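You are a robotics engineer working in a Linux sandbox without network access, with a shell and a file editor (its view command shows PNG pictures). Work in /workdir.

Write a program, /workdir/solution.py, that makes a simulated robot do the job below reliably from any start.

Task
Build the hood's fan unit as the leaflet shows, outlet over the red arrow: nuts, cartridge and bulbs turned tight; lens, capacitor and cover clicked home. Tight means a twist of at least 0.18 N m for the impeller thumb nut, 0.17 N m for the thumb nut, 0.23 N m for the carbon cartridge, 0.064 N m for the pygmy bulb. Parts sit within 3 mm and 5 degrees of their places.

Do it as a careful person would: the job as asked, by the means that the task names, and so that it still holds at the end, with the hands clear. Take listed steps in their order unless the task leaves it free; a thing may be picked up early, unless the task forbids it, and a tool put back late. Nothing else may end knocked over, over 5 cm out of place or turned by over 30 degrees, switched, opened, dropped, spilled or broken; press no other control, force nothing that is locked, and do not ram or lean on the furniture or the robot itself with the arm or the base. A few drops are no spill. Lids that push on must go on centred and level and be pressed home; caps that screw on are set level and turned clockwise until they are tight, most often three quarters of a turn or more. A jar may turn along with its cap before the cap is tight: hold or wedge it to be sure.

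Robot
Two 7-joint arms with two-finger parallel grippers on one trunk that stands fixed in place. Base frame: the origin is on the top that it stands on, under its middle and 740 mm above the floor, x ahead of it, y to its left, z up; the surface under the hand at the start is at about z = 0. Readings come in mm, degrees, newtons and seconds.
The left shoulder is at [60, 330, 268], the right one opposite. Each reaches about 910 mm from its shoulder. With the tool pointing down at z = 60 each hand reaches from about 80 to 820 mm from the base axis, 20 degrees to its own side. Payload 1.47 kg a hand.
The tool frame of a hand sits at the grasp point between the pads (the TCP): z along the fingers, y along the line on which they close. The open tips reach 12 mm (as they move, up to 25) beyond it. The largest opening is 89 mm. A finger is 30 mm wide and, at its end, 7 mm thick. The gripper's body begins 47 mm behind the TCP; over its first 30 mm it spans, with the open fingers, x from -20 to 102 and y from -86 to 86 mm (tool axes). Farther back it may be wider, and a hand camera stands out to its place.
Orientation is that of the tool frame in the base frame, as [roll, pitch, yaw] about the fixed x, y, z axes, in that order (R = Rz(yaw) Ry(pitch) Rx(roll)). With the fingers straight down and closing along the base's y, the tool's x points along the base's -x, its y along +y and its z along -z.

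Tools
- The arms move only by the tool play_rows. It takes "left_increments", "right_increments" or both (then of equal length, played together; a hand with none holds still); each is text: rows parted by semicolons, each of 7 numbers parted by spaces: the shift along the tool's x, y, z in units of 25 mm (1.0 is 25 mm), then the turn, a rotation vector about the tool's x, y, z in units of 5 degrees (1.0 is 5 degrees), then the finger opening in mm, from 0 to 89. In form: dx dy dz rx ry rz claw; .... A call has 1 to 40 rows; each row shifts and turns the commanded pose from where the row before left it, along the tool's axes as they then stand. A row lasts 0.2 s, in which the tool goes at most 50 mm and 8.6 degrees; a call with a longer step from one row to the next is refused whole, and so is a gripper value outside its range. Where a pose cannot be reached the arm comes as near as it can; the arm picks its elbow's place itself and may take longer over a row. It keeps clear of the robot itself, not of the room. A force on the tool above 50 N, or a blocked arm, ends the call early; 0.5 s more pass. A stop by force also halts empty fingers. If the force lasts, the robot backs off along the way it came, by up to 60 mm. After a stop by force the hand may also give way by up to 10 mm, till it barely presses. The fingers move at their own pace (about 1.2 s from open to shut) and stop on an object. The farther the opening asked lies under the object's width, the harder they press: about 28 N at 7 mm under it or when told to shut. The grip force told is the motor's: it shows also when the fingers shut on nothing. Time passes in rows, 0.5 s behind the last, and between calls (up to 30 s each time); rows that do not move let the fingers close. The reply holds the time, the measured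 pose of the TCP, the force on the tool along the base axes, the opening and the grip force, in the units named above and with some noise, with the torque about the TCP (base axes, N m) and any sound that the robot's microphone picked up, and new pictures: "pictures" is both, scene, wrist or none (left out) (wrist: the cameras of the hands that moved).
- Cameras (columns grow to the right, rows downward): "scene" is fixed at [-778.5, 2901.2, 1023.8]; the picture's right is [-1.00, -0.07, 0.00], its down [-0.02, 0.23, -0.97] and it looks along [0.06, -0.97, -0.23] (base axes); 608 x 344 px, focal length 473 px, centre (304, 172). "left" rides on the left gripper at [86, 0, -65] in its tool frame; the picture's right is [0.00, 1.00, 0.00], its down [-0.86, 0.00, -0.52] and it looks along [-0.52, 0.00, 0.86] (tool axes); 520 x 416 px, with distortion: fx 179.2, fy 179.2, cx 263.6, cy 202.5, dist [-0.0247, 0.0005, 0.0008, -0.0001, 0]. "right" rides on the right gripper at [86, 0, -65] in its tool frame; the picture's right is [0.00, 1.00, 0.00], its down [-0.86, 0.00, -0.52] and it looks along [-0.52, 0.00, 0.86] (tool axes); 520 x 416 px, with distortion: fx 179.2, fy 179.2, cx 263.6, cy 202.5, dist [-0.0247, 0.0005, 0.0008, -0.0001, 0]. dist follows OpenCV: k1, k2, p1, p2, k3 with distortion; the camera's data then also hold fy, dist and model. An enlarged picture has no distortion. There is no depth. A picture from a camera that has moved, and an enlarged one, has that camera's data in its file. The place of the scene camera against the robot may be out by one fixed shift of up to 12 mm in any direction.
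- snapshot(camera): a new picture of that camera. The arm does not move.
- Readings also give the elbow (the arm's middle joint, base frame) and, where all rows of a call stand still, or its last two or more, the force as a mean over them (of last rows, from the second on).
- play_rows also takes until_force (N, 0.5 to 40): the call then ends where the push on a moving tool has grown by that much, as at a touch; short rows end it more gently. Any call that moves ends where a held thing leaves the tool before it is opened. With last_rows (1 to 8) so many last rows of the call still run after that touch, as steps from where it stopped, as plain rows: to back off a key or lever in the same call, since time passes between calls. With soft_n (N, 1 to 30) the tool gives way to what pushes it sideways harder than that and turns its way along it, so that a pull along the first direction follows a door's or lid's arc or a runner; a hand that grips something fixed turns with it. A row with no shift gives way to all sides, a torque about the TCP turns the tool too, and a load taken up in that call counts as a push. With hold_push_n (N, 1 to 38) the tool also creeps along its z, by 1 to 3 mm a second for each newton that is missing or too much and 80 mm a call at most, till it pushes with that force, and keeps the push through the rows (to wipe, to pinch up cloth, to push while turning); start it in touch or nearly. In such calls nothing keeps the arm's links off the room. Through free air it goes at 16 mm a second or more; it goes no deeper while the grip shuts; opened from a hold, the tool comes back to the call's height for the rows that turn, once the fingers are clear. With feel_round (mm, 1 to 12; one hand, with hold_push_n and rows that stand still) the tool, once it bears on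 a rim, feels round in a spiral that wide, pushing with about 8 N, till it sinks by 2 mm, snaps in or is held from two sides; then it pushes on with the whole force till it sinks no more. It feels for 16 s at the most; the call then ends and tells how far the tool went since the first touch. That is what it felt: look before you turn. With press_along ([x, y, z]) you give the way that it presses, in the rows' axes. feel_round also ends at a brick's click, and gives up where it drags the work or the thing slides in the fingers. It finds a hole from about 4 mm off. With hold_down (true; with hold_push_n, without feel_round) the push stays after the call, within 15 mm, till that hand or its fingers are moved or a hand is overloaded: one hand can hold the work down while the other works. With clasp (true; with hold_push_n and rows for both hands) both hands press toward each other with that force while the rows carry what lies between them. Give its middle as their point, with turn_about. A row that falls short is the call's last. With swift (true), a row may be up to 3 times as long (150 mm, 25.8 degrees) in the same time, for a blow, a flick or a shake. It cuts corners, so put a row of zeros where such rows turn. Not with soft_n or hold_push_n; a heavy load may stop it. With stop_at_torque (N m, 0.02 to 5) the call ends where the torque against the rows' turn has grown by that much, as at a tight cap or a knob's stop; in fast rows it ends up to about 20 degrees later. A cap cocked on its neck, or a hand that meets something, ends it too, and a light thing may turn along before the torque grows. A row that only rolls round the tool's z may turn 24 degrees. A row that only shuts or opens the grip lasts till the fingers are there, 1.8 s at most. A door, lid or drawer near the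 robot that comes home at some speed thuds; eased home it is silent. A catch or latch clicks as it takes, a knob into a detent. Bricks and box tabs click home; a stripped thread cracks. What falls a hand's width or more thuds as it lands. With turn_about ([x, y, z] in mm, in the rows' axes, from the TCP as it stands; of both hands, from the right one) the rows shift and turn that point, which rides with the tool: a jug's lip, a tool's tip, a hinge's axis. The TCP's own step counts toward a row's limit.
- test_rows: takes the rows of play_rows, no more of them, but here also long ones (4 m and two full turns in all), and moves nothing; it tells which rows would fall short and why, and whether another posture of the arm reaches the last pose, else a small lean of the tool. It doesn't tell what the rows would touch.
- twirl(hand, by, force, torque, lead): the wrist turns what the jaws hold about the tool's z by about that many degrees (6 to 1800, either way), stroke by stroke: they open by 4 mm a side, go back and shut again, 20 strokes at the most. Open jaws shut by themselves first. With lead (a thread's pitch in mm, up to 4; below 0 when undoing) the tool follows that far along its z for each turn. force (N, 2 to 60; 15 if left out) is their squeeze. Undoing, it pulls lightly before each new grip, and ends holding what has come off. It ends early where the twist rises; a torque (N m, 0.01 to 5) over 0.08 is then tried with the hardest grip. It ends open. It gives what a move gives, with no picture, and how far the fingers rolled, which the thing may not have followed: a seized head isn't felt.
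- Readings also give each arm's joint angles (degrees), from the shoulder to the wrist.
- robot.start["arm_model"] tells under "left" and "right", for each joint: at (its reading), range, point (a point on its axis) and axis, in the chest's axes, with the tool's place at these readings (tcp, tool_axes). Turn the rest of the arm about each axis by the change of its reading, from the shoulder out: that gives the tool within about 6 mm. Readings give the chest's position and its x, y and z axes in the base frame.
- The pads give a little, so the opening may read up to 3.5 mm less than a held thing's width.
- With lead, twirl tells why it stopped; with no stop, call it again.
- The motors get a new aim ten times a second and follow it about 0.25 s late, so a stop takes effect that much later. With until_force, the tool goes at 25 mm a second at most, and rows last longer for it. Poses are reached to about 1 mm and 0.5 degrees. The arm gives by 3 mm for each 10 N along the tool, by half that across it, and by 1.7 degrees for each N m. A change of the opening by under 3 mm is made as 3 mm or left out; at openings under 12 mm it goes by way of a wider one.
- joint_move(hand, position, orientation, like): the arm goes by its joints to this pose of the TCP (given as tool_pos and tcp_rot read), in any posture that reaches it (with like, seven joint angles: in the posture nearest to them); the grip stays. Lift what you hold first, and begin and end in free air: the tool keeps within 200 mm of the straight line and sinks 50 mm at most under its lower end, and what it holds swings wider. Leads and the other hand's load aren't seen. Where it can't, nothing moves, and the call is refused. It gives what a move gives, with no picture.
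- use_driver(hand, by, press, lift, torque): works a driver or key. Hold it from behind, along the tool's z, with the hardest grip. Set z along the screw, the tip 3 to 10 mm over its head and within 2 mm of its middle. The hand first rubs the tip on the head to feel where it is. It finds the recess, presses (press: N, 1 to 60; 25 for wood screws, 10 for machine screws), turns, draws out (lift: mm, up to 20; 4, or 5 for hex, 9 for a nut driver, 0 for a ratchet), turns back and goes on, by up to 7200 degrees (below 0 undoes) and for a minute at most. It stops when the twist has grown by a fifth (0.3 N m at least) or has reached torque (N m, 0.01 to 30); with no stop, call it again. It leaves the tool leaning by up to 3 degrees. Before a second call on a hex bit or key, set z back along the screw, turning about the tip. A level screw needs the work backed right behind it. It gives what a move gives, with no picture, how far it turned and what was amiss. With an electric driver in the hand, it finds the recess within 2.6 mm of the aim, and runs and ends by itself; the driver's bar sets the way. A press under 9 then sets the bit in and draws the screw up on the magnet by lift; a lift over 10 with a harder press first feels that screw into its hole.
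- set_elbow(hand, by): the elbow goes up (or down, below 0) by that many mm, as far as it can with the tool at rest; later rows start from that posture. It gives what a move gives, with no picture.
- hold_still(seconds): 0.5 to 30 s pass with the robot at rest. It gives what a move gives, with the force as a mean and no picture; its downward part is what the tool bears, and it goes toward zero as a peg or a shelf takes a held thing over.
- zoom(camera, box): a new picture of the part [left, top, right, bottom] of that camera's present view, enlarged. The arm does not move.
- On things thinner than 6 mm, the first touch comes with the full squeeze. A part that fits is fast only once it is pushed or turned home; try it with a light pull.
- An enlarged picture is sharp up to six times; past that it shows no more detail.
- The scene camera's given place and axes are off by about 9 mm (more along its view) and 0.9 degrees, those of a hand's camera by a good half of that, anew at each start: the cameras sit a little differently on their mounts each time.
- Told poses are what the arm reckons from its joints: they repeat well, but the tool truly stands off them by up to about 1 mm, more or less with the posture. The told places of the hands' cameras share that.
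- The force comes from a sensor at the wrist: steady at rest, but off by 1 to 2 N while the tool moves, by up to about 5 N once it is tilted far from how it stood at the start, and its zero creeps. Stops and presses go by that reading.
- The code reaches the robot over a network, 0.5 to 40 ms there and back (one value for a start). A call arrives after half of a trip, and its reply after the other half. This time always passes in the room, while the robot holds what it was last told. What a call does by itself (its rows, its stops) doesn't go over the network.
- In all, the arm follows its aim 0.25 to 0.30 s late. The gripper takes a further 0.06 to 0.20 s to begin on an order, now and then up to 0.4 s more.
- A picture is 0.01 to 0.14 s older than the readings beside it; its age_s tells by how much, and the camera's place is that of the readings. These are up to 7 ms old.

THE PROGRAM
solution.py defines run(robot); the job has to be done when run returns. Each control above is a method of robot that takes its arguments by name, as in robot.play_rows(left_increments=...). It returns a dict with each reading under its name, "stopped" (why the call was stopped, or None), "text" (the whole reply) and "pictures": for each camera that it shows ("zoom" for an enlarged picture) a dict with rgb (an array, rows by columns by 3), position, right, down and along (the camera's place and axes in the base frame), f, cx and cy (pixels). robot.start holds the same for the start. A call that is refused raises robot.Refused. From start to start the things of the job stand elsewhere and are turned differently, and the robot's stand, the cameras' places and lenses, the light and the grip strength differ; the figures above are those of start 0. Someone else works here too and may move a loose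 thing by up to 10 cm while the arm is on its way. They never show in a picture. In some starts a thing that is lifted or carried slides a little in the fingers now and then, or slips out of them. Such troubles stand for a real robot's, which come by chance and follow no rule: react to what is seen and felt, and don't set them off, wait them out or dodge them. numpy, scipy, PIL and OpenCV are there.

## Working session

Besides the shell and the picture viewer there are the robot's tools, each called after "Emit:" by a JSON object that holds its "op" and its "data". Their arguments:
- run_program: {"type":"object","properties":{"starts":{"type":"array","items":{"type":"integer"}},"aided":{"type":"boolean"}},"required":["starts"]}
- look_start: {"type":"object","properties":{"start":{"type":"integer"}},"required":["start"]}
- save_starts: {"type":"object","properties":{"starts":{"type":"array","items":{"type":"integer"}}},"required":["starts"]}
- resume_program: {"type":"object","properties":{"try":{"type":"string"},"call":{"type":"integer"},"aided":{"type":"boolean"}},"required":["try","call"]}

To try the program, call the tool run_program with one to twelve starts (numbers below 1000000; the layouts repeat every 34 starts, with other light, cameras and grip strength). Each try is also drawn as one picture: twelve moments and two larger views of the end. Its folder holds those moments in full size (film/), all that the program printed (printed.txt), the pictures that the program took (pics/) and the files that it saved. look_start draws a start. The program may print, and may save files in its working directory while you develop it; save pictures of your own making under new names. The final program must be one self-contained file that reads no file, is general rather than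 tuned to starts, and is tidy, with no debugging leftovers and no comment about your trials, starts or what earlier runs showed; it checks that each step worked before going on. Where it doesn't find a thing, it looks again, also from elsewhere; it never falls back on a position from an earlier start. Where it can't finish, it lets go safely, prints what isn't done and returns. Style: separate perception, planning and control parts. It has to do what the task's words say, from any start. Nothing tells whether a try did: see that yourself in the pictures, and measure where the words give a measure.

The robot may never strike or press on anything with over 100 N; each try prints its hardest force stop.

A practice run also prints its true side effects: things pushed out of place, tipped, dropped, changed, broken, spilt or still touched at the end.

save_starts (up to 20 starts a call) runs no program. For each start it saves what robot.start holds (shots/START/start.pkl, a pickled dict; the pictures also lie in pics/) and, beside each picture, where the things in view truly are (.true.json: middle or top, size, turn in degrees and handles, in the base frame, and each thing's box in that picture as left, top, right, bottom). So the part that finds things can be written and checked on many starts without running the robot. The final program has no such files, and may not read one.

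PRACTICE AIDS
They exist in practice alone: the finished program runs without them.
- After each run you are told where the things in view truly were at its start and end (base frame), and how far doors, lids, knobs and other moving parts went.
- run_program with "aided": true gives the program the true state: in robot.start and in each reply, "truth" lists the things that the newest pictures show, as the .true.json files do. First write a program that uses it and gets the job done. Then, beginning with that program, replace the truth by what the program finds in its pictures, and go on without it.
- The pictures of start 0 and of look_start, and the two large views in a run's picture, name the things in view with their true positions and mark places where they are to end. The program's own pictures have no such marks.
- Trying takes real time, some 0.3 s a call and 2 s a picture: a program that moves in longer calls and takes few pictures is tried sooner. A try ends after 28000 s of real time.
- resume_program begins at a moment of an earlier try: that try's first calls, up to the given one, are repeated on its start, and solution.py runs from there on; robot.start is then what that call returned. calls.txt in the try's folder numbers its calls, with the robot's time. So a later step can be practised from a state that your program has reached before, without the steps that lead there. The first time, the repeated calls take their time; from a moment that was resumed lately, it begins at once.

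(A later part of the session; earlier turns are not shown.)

```bash
cd /workdir; ls; wc -l src/*.py dev/*.py; cat dev/build.py
```

```text
dev
pics
runs
shots
solution.py
src
start0
v
   266 src/a_geometry.py
   274 src/b_parts.py
   449 src/c_perception.py
   105 src/d_kinematics.py
   286 src/e_planning.py
   180 src/f_control.py
   522 src/h_job.py
     4 dev/build.py
    13 dev/cams.py
    17 dev/data.py
    87 dev/dbg.py
    14 dev/devtruth.py
    11 dev/ed.py
    89 dev/lib0.py
    14 dev/m2.py
    26 dev/m3.py
    17 dev/m_cal.py
    38 dev/m_parts.py
    21 dev/m_plate.py
    77 dev/met.py
    14 dev/mont.py
    11 dev/sh.py
  2082 dev/sol.py
    21 dev/t_a.py
    11 dev/t_b.py
    16 dev/t_chart.py
    44 dev/t_col.py
     9 dev/t_cov.py
    23 dev/t_det.py
    16 dev/t_kin.py
    15 dev/t_over.py
    31 dev/t_plan.py
    15 dev/t_probe.py
    12 dev/t_sum.py
    11 dev/tab.py
    16 dev/truth.py
  4857 total
import glob,sys
s=''.join(open(f).read() for f in sorted(glob.glob('/workdir/src/?_*.py')))
open('/workdir/dev/sol.py','w').write(s)
if 'final' in sys.argv: open('/workdir/solution.py','w').write(s)
```

```bash
cd /workdir; cat src/a_geometry.py src/b_parts.py
```

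```text
import itertools
import math
from collections import Counter
from dataclasses import dataclass, field
from functools import cached_property, lru_cache, partial

import cv2
import numpy as np
from scipy import ndimage
from scipy.spatial import ConvexHull, cKDTree
from scipy.spatial.transform import Rotation

# =============================================================================
# Geometry: poses (4 x 4 matrices; mm and degrees) and solids
# =============================================================================

X, Y, Z = np.eye(3)


def unit(v):
    v = np.asarray(v, float)
    return v / np.maximum(np.linalg.norm(v, axis=-1, keepdims=True), 1e-12)


def wrap(angle, period=360.0):
    return (angle + period / 2) % period - period / 2


def pose(position=(0, 0, 0), rotation=None):
    result = np.eye(4)
    result[:3, 3] = position
    if rotation is not None:
        result[:3, :3] = rotation
    return result


def shift(x=0.0, y=0.0, z=0.0):
    return pose((x, y, z))


def turn(axis, angle):
    """The pose turned by `angle` about `axis` through the origin."""
    x, y, z = unit(axis)
    k = np.array([[0, -z, y], [z, 0, -x], [-y, x, 0]])
    a = np.radians(angle)
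    return pose(rotation=np.eye(3) + np.sin(a) * k + (1 - np.cos(a)) * k @ k)


def twist(vector):
    """The pose for a shift (first three numbers) and a rotation vector (last three)."""
    result = turn(vector[3:], np.linalg.norm(vector[3:]))
    result[:3, 3] = vector[:3]
    return result


def rotation_vector(frame):
    return Rotation.from_matrix(frame[:3, :3]).as_rotvec(degrees=True)


def inverse(frame):
    return pose(-frame[:3, :3].T @ frame[:3, 3], frame[:3, :3].T)


def apply(frame, points):
    return np.asarray(points, float) @ frame[:3, :3].T + frame[:3, 3]


def heading(vector):
    return np.degrees(np.arctan2(vector[1], vector[0]))


def angle_between(a, b):
    return np.degrees(np.arccos(np.clip(unit(a) @ unit(b), -1, 1)))


def polar(radius, angle):
    return radius * np.cos(np.radians(angle)), radius * np.sin(np.radians(angle))


def sample_count(length):
    return int(np.clip(length / 1.5, 3, 90))


def line(a, b):
    """Points and tangents along a straight edge."""
    a, b = np.array(a, float), np.array(b, float)
    n = sample_count(np.linalg.norm(b - a))
    return a + (np.arange(n)[:, None] + 0.5) / n * (b - a), np.tile(unit(b - a), (n, 1))


def circle(x, y, z, radius, span=(0, 360)):
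    """Points and tangents along a level circle or arc."""
    n = sample_count(max(np.radians(span[1] - span[0]) * radius, 24))
    a = np.radians(span[0] + (np.arange(n) + 0.5) / n * (span[1] - span[0]))
    points = np.stack([x + radius * np.cos(a), y + radius * np.sin(a), np.full(n, z)], 1)
    return points, np.stack([-np.sin(a), np.cos(a), np.zeros(n)], 1)


def outline(corners):
    return [line(a, b) for a, b in zip(corners, [*corners[1:], corners[0]])]


def prism_distance(across, along):
    return np.hypot(np.maximum(across, 0), np.maximum(along, 0)) + np.minimum(np.maximum(across, along), 0)


class Round:
    """An upright cylinder, cone or tube, or a sector of one.

    `rims` names the rims that show as edges: top, bottom, and the same for the bore in capitals.
    """

    def __init__(self, radius, z0, z1, at=(0, 0), bore=0.0, top=None, span=(0, 360), rims="tbT"):
        self.radius, self.z0, self.z1, self.at = radius, z0, z1, np.array(at, float)
        self.bore, self.top, self.span, self.rims = bore, radius if top is None else top, span, rims

    def distance(self, points):
        dx, dy, z = points[..., 0] - self.at[0], points[..., 1] - self.at[1], points[..., 2]
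        r = np.hypot(dx, dy)
        slope = (self.top - self.radius) / (self.z1 - self.z0)
        across = (r - self.radius - slope * (np.clip(z, self.z0, self.z1) - self.z0)) / np.hypot(1, slope)
        if self.bore:
            across = np.maximum(across, self.bore - r)
        if self.span != (0, 360):
            off = np.abs(wrap(np.degrees(np.arctan2(dy, dx)) - np.mean(self.span))) - np.ptp(self.span) / 2
            across = np.maximum(across, r * np.sin(np.radians(np.clip(off, -90, 90))))
        return prism_distance(across, np.maximum(self.z0 - z, z - self.z1))

    def edges(self, eye):
        rims = {"t": (self.z1, self.top), "b": (self.z0, self.radius),
                "T": (self.z1, self.bore), "B": (self.z0, self.bore)}
        found = [circle(*self.at, *rims[key], self.span) for key in self.rims if rims[key][1]]
        slope = (self.top - self.radius) / (self.z1 - self.z0)
        ratio = (self.radius + slope * (eye[2] - self.z0)) / max(np.linalg.norm(eye[:2] - self.at), 1e-6)
        if abs(ratio) < 1 and self.z1 - self.z0 > 3.5:
            for side in (-1, 1):
                a = heading(eye[:2] - self.at) + side * np.degrees(np.arccos(ratio))
                if (a - self.span[0]) % 360 <= np.ptp(self.span):
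                    found.append(line([*(self.at + polar(self.radius, a)), self.z0],
                                      [*(self.at + polar(self.top, a)), self.z1]))
        return found

    def bounds(self):
        r = max(self.radius, self.top)
        return [*(self.at - r), self.z0], [*(self.at + r), self.z1]


class Scroll:
    """An upright wall whose outer radius changes evenly with the angle."""

    def __init__(self, span, radii, thickness, height):
        self.span, self.radii, self.thickness, self.height = span, radii, thickness, height

    def radius(self, angle):
        return np.interp(angle, self.span, self.radii)

    def distance(self, points):
        r, middle = np.hypot(points[..., 0], points[..., 1]), np.mean(self.span)
        off = wrap(np.degrees(np.arctan2(points[..., 1], points[..., 0])) - middle)
        across = np.abs(r - self.radius(middle + off) + self.thickness / 2) - self.thickness / 2
        beyond = r * np.sin(np.radians(np.clip(np.abs(off) - np.ptp(self.span) / 2, -90, 90)))
        return prism_distance(np.maximum(across, beyond), np.abs(points[..., 2] - self.height / 2) - self.height / 2)

    def edges(self, eye):
        angles, found = np.linspace(*self.span, 130), []
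        for inset, z in itertools.product((0, self.thickness), (0, self.height)):
            points = np.stack([*polar(self.radius(angles) - inset, angles), np.full(len(angles), z)], 1)
            found.append((points, unit(np.gradient(points, axis=0))))
        return found

    def bounds(self):
        r = max(self.radii)
        return [-r, -r, 0], [r, r, self.height]


class Block:
    """A box. `rims` names the edges that show: top, bottom and vertical."""

    def __init__(self, size, z0, z1, at=(0, 0), yaw=0.0, rims="tbv"):
        self.half = np.array([size[0], size[1], z1 - z0]) / 2
        self.frame = shift(*at, (z0 + z1) / 2) @ turn(Z, yaw)
        self.back, self.rims = inverse(self.frame), rims

    def distance(self, points):
        d = np.abs(apply(self.back, points)) - self.half
        return prism_distance(prism_distance(d[..., 0], d[..., 1]), d[..., 2])

    def corners(self, level):
        return apply(self.frame, np.array([[1, 1, level], [-1, 1, level], [-1, -1, level], [1, -1, level]]) * self.half)

    def edges(self, eye):
        top, bottom = self.corners(1), self.corners(-1)
        kinds = {"t": outline(top), "b": outline(bottom), "v": [line(a, b) for a, b in zip(top, bottom)]}
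        return [edge for key in self.rims for edge in kinds[key]]

    def bounds(self):
        corners = np.r_[self.corners(1), self.corners(-1)]
        return corners.min(0), corners.max(0)


class Hull:
    """The convex hull of some corners. Its distance errs on the near side."""

    def __init__(self, corners):
        self.corners = np.array(corners, float)
        self.planes = np.unique(ConvexHull(self.corners).equations.round(6), axis=0)

    def distance(self, points):
        return (self.planes[:, :3] @ points.T + self.planes[:, 3:]).max(0)

    def edges(self, eye):
        return []

    def bounds(self):
        return self.corners.min(0), self.corners.max(0)


class Shape:
    """A union of solids, with flat marks on it. A clear shape hides nothing."""

    def __init__(self, solids, marks=(), clear=False):
        self.solids, self.marks, self.clear = list(solids), list(marks), clear
        bounds = np.array([solid.bounds() for solid in self.solids])
        self.low, self.high = bounds[:, 0].min(0), bounds[:, 1].max(0)
        self.middle = (self.low + self.high) / 2
        self.reach = np.linalg.norm(self.high - self.low) / 2

    def distance(self, points):
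        return np.min([solid.distance(points) for solid in self.solids], axis=0)

    @cached_property
    def surface(self):
        """Points all over the surface, a few millimetres apart."""
        found = []
        for solid in self.solids:
            low, high = np.array(solid.bounds(), float)
            step = np.clip(np.sort(high - low)[1] / 30, 2.5, 7.0)
            axes = [np.linspace(a, b, int((b - a) / step) + 2) for a, b in zip(low, high)]
            grid = np.stack(np.meshgrid(*axes), -1).reshape(-1, 3)
            grid = grid[np.abs(solid.distance(grid)) < 0.55 * step]
            slope = np.stack([solid.distance(grid + 0.1 * e) - solid.distance(grid - 0.1 * e) for e in (X, Y, Z)], 1)
            found.append(grid - solid.distance(grid)[:, None] * unit(slope))
        points = np.concatenate(found)
        return points[self.distance(points) > -1.0]

    def edges(self, eye):
        found = [edge for solid in self.solids for edge in solid.edges(eye)] + self.marks
        return np.concatenate([e[0] for e in found]), np.concatenate([e[1] for e in found])

    def hides(self, points, eye, margin=-0.15):
        """Whether the shape, grown by `margin`, stands between each point and the eye."""
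        rays = unit(eye - points)
        nearest = np.einsum("ij,ij->i", self.middle - points, rays)
        miss = np.linalg.norm(points + rays * nearest[:, None] - self.middle, axis=1)
        along = np.maximum(nearest - self.reach - abs(margin), 0.5)
        end = np.minimum(nearest + self.reach + abs(margin), np.linalg.norm(eye - points, axis=1))
        hidden = np.zeros(len(points), bool)
        live = np.flatnonzero((miss < self.reach + abs(margin)) & (along < end))
        for step in range(60):
            if not len(live):
                break
            gap = self.distance(points[live] + rays[live] * along[live, None]) - margin
            hidden[live[gap < 0]] = True
            along[live] += np.maximum(gap, 0.5 + 0.05 * step)
            live = live[(gap >= 0) & (along[live] < end[live])]
        return hidden


# =============================================================================
# Models: the hand, the parts, and where the leaflet puts them
# =============================================================================

FULL_OPENING = 89.0
FINGER_HALF_WIDTH = 15.0
CAMERA = pose((86, 0, -65), np.array([[0, 1, 0], [-0.856, 0, -0.517], [-0.517, 0, 0.856]]).T)


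def finger_reach(opening):
    """How far the fingertips stand beyond the TCP."""
    return np.sqrt(55.0 ** 2 - (opening / 2 - 9) ** 2) - 29.5


@lru_cache(maxsize=None)
def hand_shape(opening):
    """The gripper and its camera in the tool frame."""
    def slab(half_width, profile):
        return Hull([(x, y, z) for x in (-half_width, half_width) for y, z in profile])

    def box(x, y, z):
        return Hull(list(itertools.product(x, y, z)))

    pad, tip = opening / 2, finger_reach(opening)
    knuckle, rise = 56 + 0.35 * opening, -36 - 0.36 * max(opening, 15)
    finger = [(pad, tip), (pad + 7, tip), (pad + 15, tip - 18), (pad + 15, tip - 43), (pad, tip - 43)]
    linkage = [(pad + 2, tip - 41), (pad + 16, tip - 41), (knuckle, rise), (knuckle, rise - 14), (52, -88), (10, -52)]
    solids = [slab(half_width, [(side * y, z) for y, z in profile])
              for side in (-1, 1) for half_width, profile in ((FINGER_HALF_WIDTH, finger), (13, linkage))]
    solids.append(Hull([(a * x, b * 52, z) for a in (-1, 1) for b in (-1, 1) for x, z in ((23, -47), (38, -157))]))
    solids.append(Hull([(*polar(46, a), z) for a in range(0, 360, 45) for z in (-157, -215)]))
    solids.append(box((-57, -25), (-18, 18), (-122, -82)))
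    camera = [box((74, 111), (-14, 14), (-99, -61)), box((30, 100), (-8, 8), (-132, -94))]
    return Shape(solids + camera), Shape(solids)


@dataclass(eq=False)
class Grasp:
    frame: np.ndarray   # the tool in the part's frame
    width: float        # of the part between the pads
    opening: float      # of the fingers on the way there
    cost: float = 0.0


def pinch(frame, width, low, pitch=0.0, x=0.0, play=16.0, cost=0.0):
    """Two grasps, with the camera either way, that close along the y axis of `frame`.

    The hand comes down that frame's z axis, leaning by `pitch` toward its x axis. The fingertips
    end with their middle at `x` and their lowest corner at the height `low`.
    """
    tips = shift(x, 0, low + FINGER_HALF_WIDTH * abs(np.sin(np.radians(pitch))))
    tool = frame @ tips @ turn(Y, pitch) @ shift(z=finger_reach(width)) @ turn(Y, 180)
    return [Grasp(tool @ turn(Z, flip), width, min(width + play, FULL_OPENING), cost) for flip in (0, 180)]


def squat_grasps(width, low):
    """Grasps on an upright round part: from straight above or, at a cost, leaning."""
    return [grasp for pitch, x in ((0, 0), (15, -6), (30, -7), (45, -8))
            for grasp in pinch(pose(), width, low, pitch, x, cost=pitch / 5)]


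def slender_grasps(width, low):
    """Grasps on a round part that may stand or lie."""
    grasps = pinch(pose(), width, low + 7)
    for pitch in (30, 45, 60, 90):
        x = FINGER_HALF_WIDTH * np.cos(np.radians(pitch)) - width / 2 + 2
        grasps += pinch(pose(), width, low, pitch, x, play=20, cost=1.0)
    return grasps


def cramped_grasps(width, low, places, cost=0.0):
    """Grasps with hardly any play on a lying round part, at these places (height on its axis, pitch)."""
    return [grasp for z, pitch in places
            for grasp in pinch(shift(z=z) @ turn(Y, 90), width, low, pitch, play=6.5, cost=cost + abs(pitch) / 15)]


def pressing(top):
    """The fingertips, a little apart, on the middle of a part's top."""
    return [pinch(pose(), 11, top, pitch, x, play=0, cost=pitch / 3)[0] for pitch, x in ((0, 0), (15, -13), (30, -12))]


def spins(count):
    return [turn(Z, 360 * i / count) for i in range(count)]


@dataclass(eq=False)
class Part:
    name: str
    shape: Shape
    colours: dict = field(default_factory=dict)                # its main colour, and the solids that show others
    symmetry: list = field(default_factory=lambda: spins(1))   # poses that leave the part as it is
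    grasps: list = field(default_factory=list)
    rests: list = field(default_factory=lambda: [pose()])      # how it can stand or lie on the table
    last_resorts: list = field(default_factory=list)           # grasps for where there is no room for the others
    squeeze: float = 9.0                                       # how far under its width the fingers aim
    ends_alike: bool = False                                   # whether its outline leaves open which end is up


@dataclass(eq=False)
class Thing:
    """A part at a place in the base frame."""
    part: Part
    frame: np.ndarray

    @property
    def middle(self):
        return apply(self.frame, self.part.shape.middle)

    def surface(self):
        return apply(self.frame, self.part.shape.surface)

    def hides(self, points, eye, margin):
        back = inverse(self.frame)
        return self.part.shape.hides(apply(back, points), apply(back, eye), margin)


def lying(radius, length):
    return shift(-length / 2, 0, radius) @ turn(Y, 90)


ROUND = spins(24)
PLATE_TOP = 12.0
FAN = np.array([-45.0, 28.0])
STUDS = [FAN + polar(36, angle) for angle in (90, 210, 330)]
RODS = [FAN + (side * 89, 0) for side in (-1, 1)]
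LAMP, TERMINAL, CLIP = np.array([112.0, 28.0]), np.array([-90.0, -90.0]), np.array([30.0, -90.0])
SOCKETS = [LAMP + (0, side * 35) for side in (-1, 1)]
ARROW = [(-117, 102.5, PLATE_TOP), (-87, 102.5, PLATE_TOP), (-102, 121, PLATE_TOP)]

PLATE = Part("plate", Shape(
    [Block((300, 250), 4, PLATE_TOP, rims="t"), Block((41, 121), PLATE_TOP, 20, LAMP, rims="tv"),
     Block((45, 29), PLATE_TOP, 23.3, TERMINAL, rims="tv"), Round(16.7, PLATE_TOP, 26, CLIP, bore=13),
     Hull([*ARROW, *(ARROW - 6 * Z)]),
     *[Round(3, PLATE_TOP, 32, at, rims="b") for at in STUDS],
     *[Round(2.9, PLATE_TOP, 120, at, rims="b") for at in RODS],
     *[Round(12.4, 20, 40, at, bore=7.5) for at in SOCKETS]],
    [*[circle(*(TERMINAL + (x, y)), 24.5, 2.85) for x in (-13, 0, 13) for y in (-7, 7)],
     *outline(ARROW)]),
    {"pale": None, "dark": 3, "red": 4})

GROMMET = Part("grommet", Shape([Round(8.9, 0, 9, bore=3.5)]), {"orange": None}, ROUND, squat_grasps(17.8, 1.8),
               squeeze=4.0)

MOTOR = Part("motor", Shape(
    [Round(26.1, 0, 36.6, rims="b"), Round(9, 36.6, 39.4), Round(3, 39.4, 60, rims="b"),
     *[Round(8.75, 0, 2.8, polar(36, angle), bore=3.58, rims="tT") for angle in (90, 210, 330)]],
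    [circle(0, 0, 8.4, 26.2), circle(0, 0, 28.6, 26.2)]),
    {"pale": None}, spins(3),
    [grasp for angle in range(0, 60, 15) for pitch in (0, -17, 17, -32, 32)
     for grasp in pinch(turn(Z, angle), 52.2, 13.5, pitch, cost=abs(pitch) / 8)])

IMPELLER = Part("impeller", Shape(
    [Round(55, 33.5, 36, bore=43.8), Round(54, 0, 3.5, rims="b"), Round(53, 3.5, 33.5, bore=45, rims=""),
     Round(10.55, 3.5, 8.35, bore=3.5)]),
    {"grey": None}, ROUND,
    [grasp for pitch in (0, -17, 17, -32, 32)
     for grasp in pinch(shift(y=48.2), 13.6, 12, pitch, play=14, cost=abs(pitch) / 8)])

IMPELLER_NUT = Part("impeller nut", Shape([Round(7.8, 0, 16.2, rims="b"), Round(12.7, 16.2, 27.1)]),
                    {"red": None}, ROUND, squat_grasps(25.2, 13))

VOLUTE = Scroll((-180, 122), (80.9, 66.85), 4, 90)
HOUSING = Part("housing", Shape(
    [VOLUTE, Block((4, 89.5), 0, 90, (-78.9, 44.75), rims="tb"), Block((4, 38.5), 0, 90, (-34.2, 70.25)),
     Block((48.7, 28.1), 87, 90, (-56.55, 75.45), rims="t"),
     *[Round(8.65, 0, 90, (side * 89, 0), bore=3.6) for side in (-1, 1)]]),
    {"dark": None},
    grasps=[grasp for pitch in (0, -20, 20) for wall, low, cost in (
        (shift(-78.9, 38) @ turn(Z, 90), 62, 0), (turn(Z, -237) @ shift(y=VOLUTE.radius(-150) - 2.7), 73, 4),
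        (turn(Z, -197) @ shift(y=VOLUTE.radius(-110) - 2.7), 75, 4))
        for grasp in pinch(wall, 4.5, low, pitch, play=11, cost=cost + abs(pitch) / 8)])

GUARD = Part("guard", Shape(
    [Round(81.8, 0, 4.1, rims="t"), Round(11.9, 0, 21, rims="t"),
     *[Round(10.9, 0, 4.1, (side * 89, 0), bore=4.05, rims="tT") for side in (-1, 1)]], [circle(0, 0, 4.1, 51.8)]),
    {"dark": None}, spins(2),
    [grasp for angle in range(0, 180, 15) for pitch, x in ((0, 0), (-25, 7), (25, -7))
     for grasp in pinch(turn(Z, angle), 23.8, 6.5, pitch, x, cost=abs(pitch) / 6)[:1]])

THUMB_NUT = Part("thumb nut", Shape([Round(12.5, 5.3, 16.8, bore=3.2), Round(7.5, 0, 5.3, rims="")]),
                 {"yellow": None}, ROUND, squat_grasps(25, 2.8))

CARTRIDGE = Part("cartridge", Shape(
    [Round(60.1, 0, 22.1), Block((55.7, 12.1), 22.1, 39.5, rims="tv")], [circle(0, 0, 22.1, 55.7)]),
    {"dark": None, "blue": 1}, spins(2),
    [pinch(pose(), 12.1, 24.5, pitch, cost=abs(pitch) / 4)[0] for pitch in (0, -20, 20)])


BULB = Part("bulb", Shape(
    [Round(6.8, 4, 21.7, rims=""), Round(3, 0, 4, top=6.8, rims=""), Round(7.5, 21.7, 29.6, top=13, rims="b"),
     Round(13, 29.6, 47, rims=""), Round(13, 47, 54.2, top=10.3, rims="t"), Round(10.3, 54.2, 57, top=3, rims="")]),
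    {"pale": None}, ROUND, slender_grasps(26, 23), [lying(13, 57)],
    cramped_grasps(26, -5.5, [(39, 0), (30, -20), (48, 20), (30, -40), (48, 40), (55, 0)])
    + cramped_grasps(13.6, -3.8, [(5, 0), (-3, 0), (5, -20), (-5, -20), (-3, -40), (18, 40)], cost=2.0)
    + pinch(shift(z=28.5) @ turn(Y, 90) @ turn(Z, 90), 57, -5.5, play=9, cost=4.0))

NESTS = [shift(x, 0, 4) for x in (-28, 28)]   # where bulbs stand in their holder
HOLDER = Part("bulb holder", Shape([Block((100, 40), 0, 20)], [circle(nest[0, 3], 0, 20, 7.85) for nest in NESTS]),
              {"beige": None}, spins(2))

CAPACITOR = Part("capacitor", Shape([Round(12.4, 0, 51)]), {"blue": None}, ROUND, slender_grasps(24.8, 20),
                 [pose(), lying(12.4, 51)],
                 cramped_grasps(24.8, -5.5, [(z, pitch) for z in (15, 36) for pitch in (0, -20, 20, -40, 40)]), ends_alike=True)

COVER = Part("cover", Shape([Block((53.1, 37.2), 0, 21.5)]), {"yellow": None}, spins(2),
             [grasp for angle, width in ((0, 37.2), (90, 53.1)) for pitch in (0, 15, 30)
              for grasp in pinch(turn(Z, angle), width, 3, pitch, cost=pitch / 15)])


def lens_grasps():
    """Across its width from the closed side, or across its height by a corner."""
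    grasps = [grasp for x in (0, 20, 40) for grasp in pinch(turn(Z, 90), 50, 48, 0, x, cost=x / 15)]
    flanks = [shift(z=38) @ turn(Y, side * 90) @ turn(Z, 90) for side in (-1, 1)]
    for flank in flanks:
        grasps += pinch(flank, 76, 0, cost=1.0)
    for pitch in (30, 45, 60):
        grasps += pinch(turn(Z, 90), 50, 39, pitch, 44, cost=3.0)
        for flank in flanks:
            grasps += pinch(flank, 76, -6, pitch, 47, cost=1.0)
    return grasps


LENS = Part("lens", Shape([Block((50, 130), 0, 76)], clear=True), {"pale": None}, spins(2), lens_grasps(),
            [pose(), shift(-38, 0, 25) @ turn(Y, 90), shift(0, 38, 65) @ turn(X, 90)], ends_alike=True)

BOARD = [(-210, -96, 3), (210, -96, 3), (210, 70, 265), (-210, 70, 265)]
LEAFLET = Part("leaflet", Shape([Hull([*BOARD, *(BOARD + 10 * Y)])], outline(BOARD)), {"pale": None})
BURNER = Part("burner crown", Shape([Round(30, 0, 14)]), {"yellow": None}, ROUND)   # not to be taken for the cover


@dataclass(frozen=True)
class Thread:
    twist: float   # N m that make it tight
    pitch: float
    pace: float    # degrees a row while it runs free
    snug: float    # N m at which it no longer does
    step: float    # degrees at a time from there on


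@dataclass(eq=False)
class Seat:
    """Where a part belongs on the plate."""
    name: str
    part: Part
    frame: np.ndarray      # in the plate's frame
    entry: float           # how far above it the part first meets its guide
    gap: float = 1.8       # how far above it the part may be let go, to be turned or pressed home
    thread: Thread = None
    clicks: bool = False


STEPS = [
    *[Seat(f"grommet {i + 1}", GROMMET, shift(*at, PLATE_TOP), 20, 14.5) for i, at in enumerate(STUDS)],
    Seat("motor", MOTOR, shift(*FAN, 21), 11),
    Seat("impeller", IMPELLER, shift(*FAN, 60.3), 21),
    Seat("impeller nut", IMPELLER_NUT, shift(*FAN, 68.6), 13, 7.8, Thread(0.18, 1.0, 23.5, 0.11, 5.0)),
    Seat("housing", HOUSING, shift(*FAN, PLATE_TOP), 108),
    Seat("guard", GUARD, shift(*FAN, 102), 18),
    *[Seat(f"thumb nut {i + 1}", THUMB_NUT, shift(*at, 106), 14, 7.8, Thread(0.17, 1.0, 23.5, 0.11, 5.0))
      for i, at in enumerate(RODS)],
    Seat("cartridge", CARTRIDGE, shift(*FAN, 106), 18, 5.3, Thread(0.23, 3.0, 4.0, 0.13, 1.5)),
    *[Seat(f"bulb {i + 1}", BULB, shift(*at, 22.5), 17.5, 7.8, Thread(0.064, 2.8, 8.0, 0.07, 3.0))
      for i, at in enumerate(SOCKETS)],
    Seat("cover", COVER, shift(*TERMINAL, PLATE_TOP), 13, 5.0, clicks=True),
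    Seat("capacitor", CAPACITOR, shift(*CLIP, PLATE_TOP), 14, 5.0, clicks=True),
    Seat("lens", LENS, shift(*LAMP, PLATE_TOP), 66, 5.0, clicks=True),
]

# What stands on the table at the start. Each group is sought in what those before it leave unexplained.
STOCK = [{LEAFLET: 1, HOUSING: 1, GUARD: 1, CARTRIDGE: 1, IMPELLER: 1},
         {MOTOR: 1, LENS: 1, HOLDER: 1, BURNER: 1, COVER: 1, CAPACITOR: 1},
         {BULB: 2, IMPELLER_NUT: 1, THUMB_NUT: 2, GROMMET: 3}]
```

```bash
cd /workdir; cat src/d_kinematics.py src/e_planning.py
```

```text
# =============================================================================
# Planning: postures of an arm
# =============================================================================

def rotations(axis, angles):
    """Rotation matrices about one axis for an array of angles."""
    k = np.cross(np.eye(3), axis)
    a = np.radians(angles)[..., None, None]
    return np.eye(3) + np.sin(a) * k + (1 - np.cos(a)) * (k @ k)


def angle_about(axis, source, target):
    """The angle about `axis` that takes `source` nearest to `target`."""
    across = np.sum(source * target, -1) - (source @ axis) * (target @ axis)
    return np.degrees(np.arctan2(np.cross(source, target) @ axis, across))


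def two_turns(first, second, source, target, branch):
    """The angles about two square axes, `second` applied first, that take `source` to `target`."""
    a, b = target @ first, source @ second
    rest = np.sum(source * source, -1) - a ** 2 - b ** 2
    between = (a[..., None] * first + b[..., None] * second
               + (branch * np.sqrt(np.maximum(rest, 0)))[..., None] * np.cross(first, second))
    return angle_about(first, between, target), angle_about(second, source, between), rest > -1e-9


def rotate(matrices, vectors):
    return (matrices @ np.asarray(vectors)[..., None])[..., 0]


class Kinematics:
    """An arm with a ball shoulder, an elbow and a wrist whose last axis is set off.

    The wrist is only ever bent one way, since the joints have hardly a way into the other postures or out of them.
    """

    def __init__(self, model, chest):
        self.at, self.limits = np.array(model["at"]), np.array(model["range"])
        self.points, self.axes = apply(chest, model["point"]), unit(np.array(model["axis"]) @ chest[:3, :3].T)
        self.tool = chest @ pose(model["tcp"], np.array(model["tool_axes"]).T)
        self.shoulder, self.limits[5, 0] = self.points[1], 0
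        self.wrist_turns = np.arange(self.limits[6, 0] + 5, self.limits[6, 1] - 4, 2.5)

    def joint_points(self, joints):
        """A point on each joint's axis, and last the tool's pose."""
        frame, points = pose(), []
        for point, axis, angle in zip(self.points, self.axes, joints - self.at):
            points.append(apply(frame, point))
            frame = frame @ pose(point) @ turn(axis, angle) @ pose(-point)
        return np.array(points), frame @ self.tool

    def links(self, joints):
        """Points along the middle of the upper arm, with the bulge at its shoulder, and of the forearm."""
        def chain(*knots):
            return np.concatenate([np.linspace(a, b, int(np.linalg.norm(b - a) / 30) + 2) for a, b in zip(knots, knots[1:])])

        points, tool = self.joint_points(joints)
        bulge = rotations(self.axes[0], joints[0] - self.at[0]) @ self.axes[1] * np.sign(self.axes[0, 2])
        upper = chain(points[1], points[1] + 75 * bulge, (points[1] + points[2]) / 2 + 60 * bulge, points[2], points[1])
        return upper, chain(points[3], points[4], apply(tool, [0, 0, -235]))

    def postures(self, tools, like=None):
        """For each pose of the tool: the easiest joint angles, or those most `like` some, and their cost."""
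        a, at, shoulder, elbow, wrist = self.axes, self.at, self.shoulder, self.points[3], self.points[4]
        motion = (np.asarray(tools) @ inverse(self.tool))[:, None, None]
        last = rotations(a[6], at[6] - self.wrist_turns)[:, None]
        hand = motion[..., :3, :3] @ last
        centre = rotate(motion[..., :3, :3], self.points[6] + last @ (wrist - self.points[6])) + motion[..., :3, 3]

        upper, fore = shoulder - elbow, wrist - elbow
        radii = np.linalg.norm(np.cross([upper, fore], a[3]), axis=1)
        span = np.sum((centre - shoulder) ** 2, -1) - ((fore - upper) @ a[3]) ** 2
        cosine = (radii @ radii - span) / (2 * radii.prod())
        folded = angle_about(a[3], fore, upper)
        bend = folded - np.sign(folded) * np.degrees(np.arccos(np.clip(cosine, -1, 1)))
        forearm = rotations(a[3], bend)

        from_hand = rotate(np.swapaxes(hand, -1, -2), shoulder - centre)
        from_forearm = rotate(np.swapaxes(forearm, -1, -2), upper) - fore
        roll, nod, met = two_turns(a[4], a[5], from_hand, from_forearm, np.array([-1.0, 1.0]))
        upper_arm = hand @ np.swapaxes(forearm @ rotations(a[4], roll) @ rotations(a[5], nod), -1, -2)

        options = []
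        for branch in (-1.0, 1.0):
            swing, lift, _ = two_turns(a[0], a[1], a[2], upper_arm @ a[2], branch)
            rest = np.swapaxes(rotations(a[0], swing) @ rotations(a[1], lift), -1, -2) @ upper_arm
            spin = angle_about(a[2], a[3], rest @ a[3])
            changes = np.broadcast_arrays(swing, lift, spin, bend, roll, nod, (self.wrist_turns - at[6])[:, None])
            options.append(np.stack(changes, -1))
        middle = self.limits.mean(1)
        joints = middle + wrap(np.stack(options, -2) + at - middle)

        margin = np.minimum(joints - self.limits[:, 0], self.limits[:, 1] - joints)
        reached = (met & (np.abs(cosine) < 0.995))[..., None] & (margin > 4).all(-1)
        elbow_lean = np.abs(upper_arm @ a[3])[..., 2:]
        cost = (np.sum(np.maximum(1 - margin / 25, 0) ** 2, -1) * 4 + 6 * elbow_lean ** 2
                + (joints[..., 2] / 120) ** 2 + (joints[..., 4] / 100) ** 2
                + 40 * np.maximum(-cosine - 0.85, 0)[..., None])
        cost = np.where(reached, cost, np.inf).reshape(len(tools), -1)
        joints = joints.reshape(len(tools), -1, 7)
        unlike = 0 if like is None else np.sum(((joints - like) / 30) ** 2, -1)
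        best = np.arange(len(tools)), (cost + unlike).argmin(1)
        return joints[best], cost[best]


# =============================================================================
# Planning: grasps, regrasps and routes
# =============================================================================

HANDS = ("left", "right")
LINK_RADIUS = 55.0
SAFE_HEIGHT = 290.0      # of the TCP, over everything
SURVEY_HEIGHT = 450.0    # of the camera
SURVEYS = [(340, {"right": (-640, -400, -160), "left": (800, 560, 320, 80)}),   # the camera's x, and its y at each stop
           (440, {"right": (-520, -280, -40), "left": (680, 440, 200)})]
SLACK = 9.0              # by how much the fingers open to go round a screwed part
REGRASP_COST = 9.0
EASY_COST = 8.0
SETBACK_COST = 7.0
HANDOVER_COST = 3.0
SIDE = {"left": 1, "right": -1}
COLUMN = Part("arm base", Shape([Round(64, 0, 16), Round(58, 16, 320)]))
MAST = Part("camera mast", Shape([Round(50, 0, 72), Block((155, 56), 72, 114, (-40, 0)), Round(26, 114, 700, (-50, 0))]))


def downward(yaw, lean=0.0):
    """The tool pointing down with its camera toward `yaw`, leaning back from it by `lean`."""
    return turn(Z, yaw) @ turn(Y, -lean) @ turn(X, 180)


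@lru_cache(maxsize=None)
def hand_outline(opening):
    """The hand's corners, and points on its surface about a centimetre apart."""
    shape = hand_shape(opening)[0]
    return np.concatenate([solid.corners for solid in shape.solids]), thinned(shape.surface, 10)


def thinned(points, step):
    return points[np.unique(np.round(points / step), axis=0, return_index=True)[1]]


class Room:
    """What stands on the table, as points, for questions of clearance."""

    def __init__(self, points):
        self.points, self.tree = points, cKDTree(points)

    def hand_gap(self, tool, opening):
        """The least distance from the hand to anything that rises above its lowest corner."""
        shape = hand_shape(opening)[0]
        lowest = apply(tool, hand_outline(opening)[0])[:, 2].min()
        if lowest < 1.0:
            return 0.0
        local = apply(inverse(tool), self.points[self.points[:, 2] > lowest - 1.0])
        local = local[(local > shape.low - 15).all(1) & (local < shape.high + 15).all(1)]
        return min(shape.distance(local).min(), 15.0) if len(local) else 15.0

    def gap(self, points, most):
        return min(self.tree.query(points, distance_upper_bound=most)[0].min(), points[:, 2].min(), most)

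    def free_spots(self):
        """The roomiest places on the right, in the middle and on the left."""
        grid = np.stack(np.meshgrid(np.arange(150, 500, 20.0), np.arange(-500, 700, 20.0)), -1).reshape(-1, 2)
        score = np.minimum(cKDTree(self.points[:, :2]).query(grid)[0], 130) - 0.05 * np.abs(grid[:, 0] - 380)
        return [grid[np.argmax(np.where((grid[:, 1] >= low) & (grid[:, 1] < high), score, -99))]
                for low, high in ((-500, -200), (-200, 0), (0, 250), (250, 600))]


@dataclass
class Hold:
    """One way to hold a part at one place."""
    hand: str
    grasp: Grasp
    frame: np.ndarray   # the part, spun to where the grasp suits
    cost: float

    @property
    def tool(self):
        return self.frame @ self.grasp.frame


@dataclass
class Sweep:
    """A hand over a screwed part, and the rolls about its own z between which it is free."""
    hand: str
    tool: np.ndarray
    first: float
    last: float
    cost: float

    def roll(self, tool):
        return heading((inverse(self.tool) @ tool)[:2, 0])


def parking(hand):
    """Where a hand waits, with the bulge of its shoulder turned away from the work."""
    return shift(-320, SIDE[hand] * 520, 340) @ downward(SIDE[hand] * 150)


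def viewpoint(hand, x, y, z=SURVEY_HEIGHT):
    """The tool's pose that has the camera at this place, looking down and a little toward the middle."""
    tool = downward(SIDE[hand] * 90, 12)
    return shift(*(np.array([x, y, z]) - apply(tool, CAMERA[:3, 3]))) @ tool


class Planner:
    def __init__(self, kinematics):
        self.kinematics = kinematics
        self.fixtures = [Thing(MAST, pose()), *(Thing(COLUMN, shift(*arm.shoulder[:2])) for arm in kinematics.values())]
        self.setbacks = []   # hands and poses at which something went wrong
        self.idle = {}       # the arm that waits while each hand works
        for hand, other in zip(HANDS, HANDS[::-1]):
            arm = kinematics[other]
            self.idle[hand] = cKDTree(np.concatenate(arm.links(arm.postures([parking(other)])[0][0])))

    def self_gap(self, hand, joints, tool):
        """How far the forearm and the hand keep from the rest of the robot."""
        upper, fore = self.kinematics[hand].links(joints)
        gripper = apply(tool, hand_outline(FULL_OPENING)[1][::4])
        return min(self.idle[hand].query(fore)[0].min() - LINK_RADIUS, self.idle[hand].query(gripper)[0].min(),
                   cKDTree(upper).query(gripper)[0].min()) - LINK_RADIUS

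    def spare_room(self, hand, joints, tool, room):
        """How far the arm keeps from the room and from the robot itself."""
        fore = self.kinematics[hand].links(joints)[1]
        return min(room.gap(fore[3:], LINK_RADIUS + 30) - LINK_RADIUS + 8, self.self_gap(hand, joints, tool), 30)

    def posture_costs(self, hand, tools, room, rise=0.0):
        """What it costs the arm to stand at each pose, and `rise` above it."""
        arm = self.kinematics[hand]
        costs = np.full(len(tools), np.inf)
        near = np.flatnonzero([np.linalg.norm(apply(t, [0, 0, -247]) - arm.shoulder) < 725 for t in tools])
        if len(near):
            tools = np.asarray(tools)[near]
            joints, cost = arm.postures(tools)
            if rise:
                cost = np.maximum(cost, arm.postures(shift(z=rise) @ tools)[1])
            for i in np.flatnonzero(np.isfinite(cost)):
                spare = self.spare_room(hand, joints[i], tools[i], room)
                costs[near[i]] = cost[i] + (8 * (1 - spare / 30) ** 2 if spare > 6 else np.inf)
        return costs

    @staticmethod
    def crowding(room, tool, opening):
        gap = room.hand_gap(tool, opening)
        if gap > 1.5:
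            gap = min(gap, room.hand_gap(shift(z=25) @ tool, opening))
        return 12 * (1 - gap / 15) ** 3 if gap > 1.5 else np.inf

    def holds(self, grasps, symmetry, frame, room, rise=40.0):
        """The best hold for each hand and grasp on a part at this place."""
        best = {}
        for grasp in grasps:
            tools = frame @ np.array(symmetry) @ grasp.frame
            spins = np.flatnonzero((np.abs(tools[:, 2, 1]) < 0.55) & (tools[:, 2, 2] < -0.3))
            awkward = np.array([self.crowding(room, tool, grasp.opening) + 15 * abs(tool[2, 1]) for tool in tools[spins]])
            spins, awkward = spins[awkward < np.inf], awkward[awkward < np.inf]
            for hand in HANDS if len(spins) else ():
                costs = (grasp.cost + awkward + self.posture_costs(hand, tools[spins], room, rise)
                         + [SETBACK_COST * self.setbacks_near(hand, tool) for tool in tools[spins]])
                if costs.min() < np.inf:
                    best[hand, grasp] = Hold(hand, grasp, frame @ symmetry[spins[costs.argmin()]], costs.min())
        return best

    def setbacks_near(self, hand, tool):
        return sum(hand == other and math.dist(tool[:3, 3], failed[:3, 3]) < 25
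                   and np.linalg.norm(rotation_vector(inverse(failed) @ tool)) < 25 for other, failed in self.setbacks)

    def stopovers(self, part, grasps, room):
        """The holds at each of the places where a part could be set down on its way."""
        found = []
        for spot, rest in itertools.product(room.free_spots(), part.rests):
            round_part = part.symmetry is ROUND and rest[2, 2] > 0.9
            for yaw in range(0, 1 if round_part else 360, 45):
                frame = shift(*spot) @ turn(Z, yaw) @ rest
                if room.gap(apply(frame, part.shape.surface[::5]) + 12 * Z, 12) >= 11.5:
                    found.append(self.holds(grasps, part.symmetry, frame, room))
        return found

    def transfer(self, thing, goal, rise, room):
        """The next pick and place toward the goal: two holds, and whether the second is at the goal."""
        def cheapest(holds):
            return min([(hold.cost + onward[key][0], i, key) for i, (key, hold) in enumerate(holds.items())
                        if key in onward], default=(np.inf, 0, None))

        part = thing.part
        picks = self.holds(part.grasps, part.symmetry, thing.frame, room)
        if not any(hold.cost < EASY_COST for hold in picks.values()):
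            picks |= self.holds(part.last_resorts, part.symmetry, thing.frame, room)
        goals = self.holds(part.grasps, part.symmetry, goal, room, rise)
        onward = {key: (hold.cost, hold) for key, hold in goals.items()}
        if picks and goals and cheapest(picks)[0] > REGRASP_COST + EASY_COST:
            best = [hold.grasp for holds in (picks, goals) for hold in sorted(holds.values(), key=lambda hold: hold.cost)[:6]]
            stopovers = self.stopovers(part, dict.fromkeys(best + part.grasps * (len(part.rests) > 2)), room)
            for _ in range(3):
                for holds in stopovers:
                    rest = cheapest(holds)[0] + REGRASP_COST
                    for key, hold in holds.items():
                        if rest + hold.cost < onward.get(key, (np.inf,))[0]:
                            onward[key] = rest + hold.cost, hold
        key = cheapest(picks)[2]
        return key and (picks[key], onward[key][1], onward[key][1] is goals.get(key))

    def wrist_centred(self, hand, tool):
        """The pose rolled about its own z until the wrist is in the middle of its range."""
        arm = self.kinematics[hand]
        tools = [tool @ turn(Z, roll) for roll in range(0, 360, 30)]
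        joints, costs = arm.postures(tools)
        best = np.argmin(costs + np.abs(joints[:, 6]) / 100)
        return tools[best] @ turn(Z, -joints[best, 6] * np.sign(arm.axes[6] @ arm.tool[:3, 2]))

    def sweep(self, hand, tool, opening, room, rise):
        """The widest swing that a hand can make about the tool's z, or None."""
        middle, rolls = self.wrist_centred(hand, tool), np.arange(-150.0, 151.0, 10.0)
        tools = [middle @ turn(Z, roll) for roll in rolls]
        costs = self.posture_costs(hand, tools, room, rise)
        clear = [cost < 2 * EASY_COST and room.hand_gap(tool, opening) > 2.5 for tool, cost in zip(tools, costs)]
        runs = [[i for i, _ in run] for free, run in itertools.groupby(enumerate(clear), lambda pair: pair[1]) if free]
        run = max(runs, key=len, default=[])
        return Sweep(hand, middle, rolls[run[0]], rolls[run[-1]], np.mean(costs[run]) + 60 / len(run)) if len(run) > 4 else None

    def calibration_sweep(self, hand, plate, room):
        """Where a hand can best turn about itself over the plate."""
        options = []
        for x, y in itertools.product((-110, 0, 110), (-90, 0, 90)):
            sweep = self.sweep(hand, pose(apply(plate.frame, [x, y, 155])) @ downward(0), FULL_OPENING, room, 100)
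            if sweep:
                options.append((sweep.cost + np.hypot(x, y) / 100 + max(240 + sweep.first - sweep.last, 0) / 10, sweep))
        return min(options, key=lambda option: option[0], default=(0, None))[1]

    def lookouts(self, target, eyes, room):
        """For each place of the camera that is in reach: the cost, hand and pose that best show `target`."""
        found = []
        for eye in eyes:
            tools = [shift(*(eye - apply(downward(yaw), CAMERA[:3, 3]))) @ downward(yaw) for yaw in range(0, 360, 30)]
            slants = [(lambda p: p[:2] / p[2])(apply(inverse(tool @ CAMERA), target)) for tool in tools]
            tools = [tool for tool, (x, y) in zip(tools, slants)
                     if abs(x) < 0.5 and -0.75 < y < 0.2 and room.hand_gap(tool, FULL_OPENING) >= 15]
            options = [(cost, hand, tool) for hand in HANDS if tools
                       for cost, tool in zip(self.posture_costs(hand, tools, room), tools) if cost < np.inf]
            found += sorted(options, key=lambda option: option[0])[:1]
        return sorted(found, key=lambda option: option[0])

    def clear_above(self, hand, tool):
        """A pose over `tool` that is high enough to pass everything, drawn away from the other arm as needed."""
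        arm = self.kinematics[hand]
        middle = np.array([400, SIDE[hand] * 200])
        for share in np.arange(0, 1.01, 0.1):
            aside = share * (middle - tool[:2, 3])
            above = [shift(*aside, z) @ tool for z in np.arange(max(SAFE_HEIGHT - tool[2, 3], 0), -1, -30)[:4]]
            joints, costs = arm.postures(above)
            best = np.argmax(costs < costs.min() + 3)
            if costs[best] < EASY_COST and self.self_gap(hand, joints[best], above[best]) > 45:
                return above[best]
        return shift(*middle, SAFE_HEIGHT) @ downward(heading(tool[:2, 1]) + 90)

    def route(self, hand, start, joints, end, body, clearance, room):
        """Tool poses from `start` to `end`, as low as `body` (points in the tool frame) can pass; or None."""
        arm = self.kinematics[hand]
        ends = np.array([start[:2, 3], end[:2, 3]]) - arm.shoulder[:2]
        if np.linalg.norm(rotation_vector(inverse(start) @ end)) + math.dist(*ends) < 5:
            return [end]
        if angle_between(*ends) > 115:
            return None
        steps = np.linspace(joints, arm.postures([end])[0][0], 16)
        headings = np.unwrap([heading(arm.joint_points(q)[1][:2, 1]) for q in steps], period=360)
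        swept = headings[-1] - headings[0]
        yaw = swept + wrap(heading(end[:2, 1]) - heading(start[:2, 1]) - swept)
        lean = rotation_vector(inverse(turn(Z, yaw) @ start) @ end)

        shares = np.linspace(0, 1, int(max(math.dist(*ends) / 15, abs(yaw) / 6, np.linalg.norm(lean) / 6)) + 2)
        track = ends[0] + shares[:, None] * (ends[1] - ends[0])
        first, last = np.minimum(np.linalg.norm(ends, axis=1), 330)
        least = np.interp(shares, (0, 0.25, 0.75, 1), (first, max(first, last), max(first, last), last))
        track = arm.shoulder[:2] + unit(track) * np.maximum(np.linalg.norm(track, axis=1), least)[:, None]
        level = [shift(*at) @ turn(Z, s * yaw) @ pose(rotation=start[:3, :3]) @ twist(np.r_[0, 0, 0, s * lean])
                 for at, s in zip(track, shares)]
        lowest = clearance - min(apply(tool, body)[:, 2].min() for tool in level)
        for height in max(min(start[2, 3], end[2, 3]), lowest) + np.arange(0, 280, 20):
            path = [shift(z=height) @ tool for tool in level]
            if (all(room.gap(apply(tool, body), 16) >= (16 if 0.1 < s < 0.9 else 8) for tool, s in zip(path, shares))
                    and self.forearm_passes(arm, path[::4], room)):
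                return path + [end]
        return None

    @staticmethod
    def forearm_passes(arm, tools, room):
        joints, costs = arm.postures(tools)
        return all(room.gap(arm.links(q)[1][3:], LINK_RADIUS) >= LINK_RADIUS for q in joints[np.isfinite(costs)])
```

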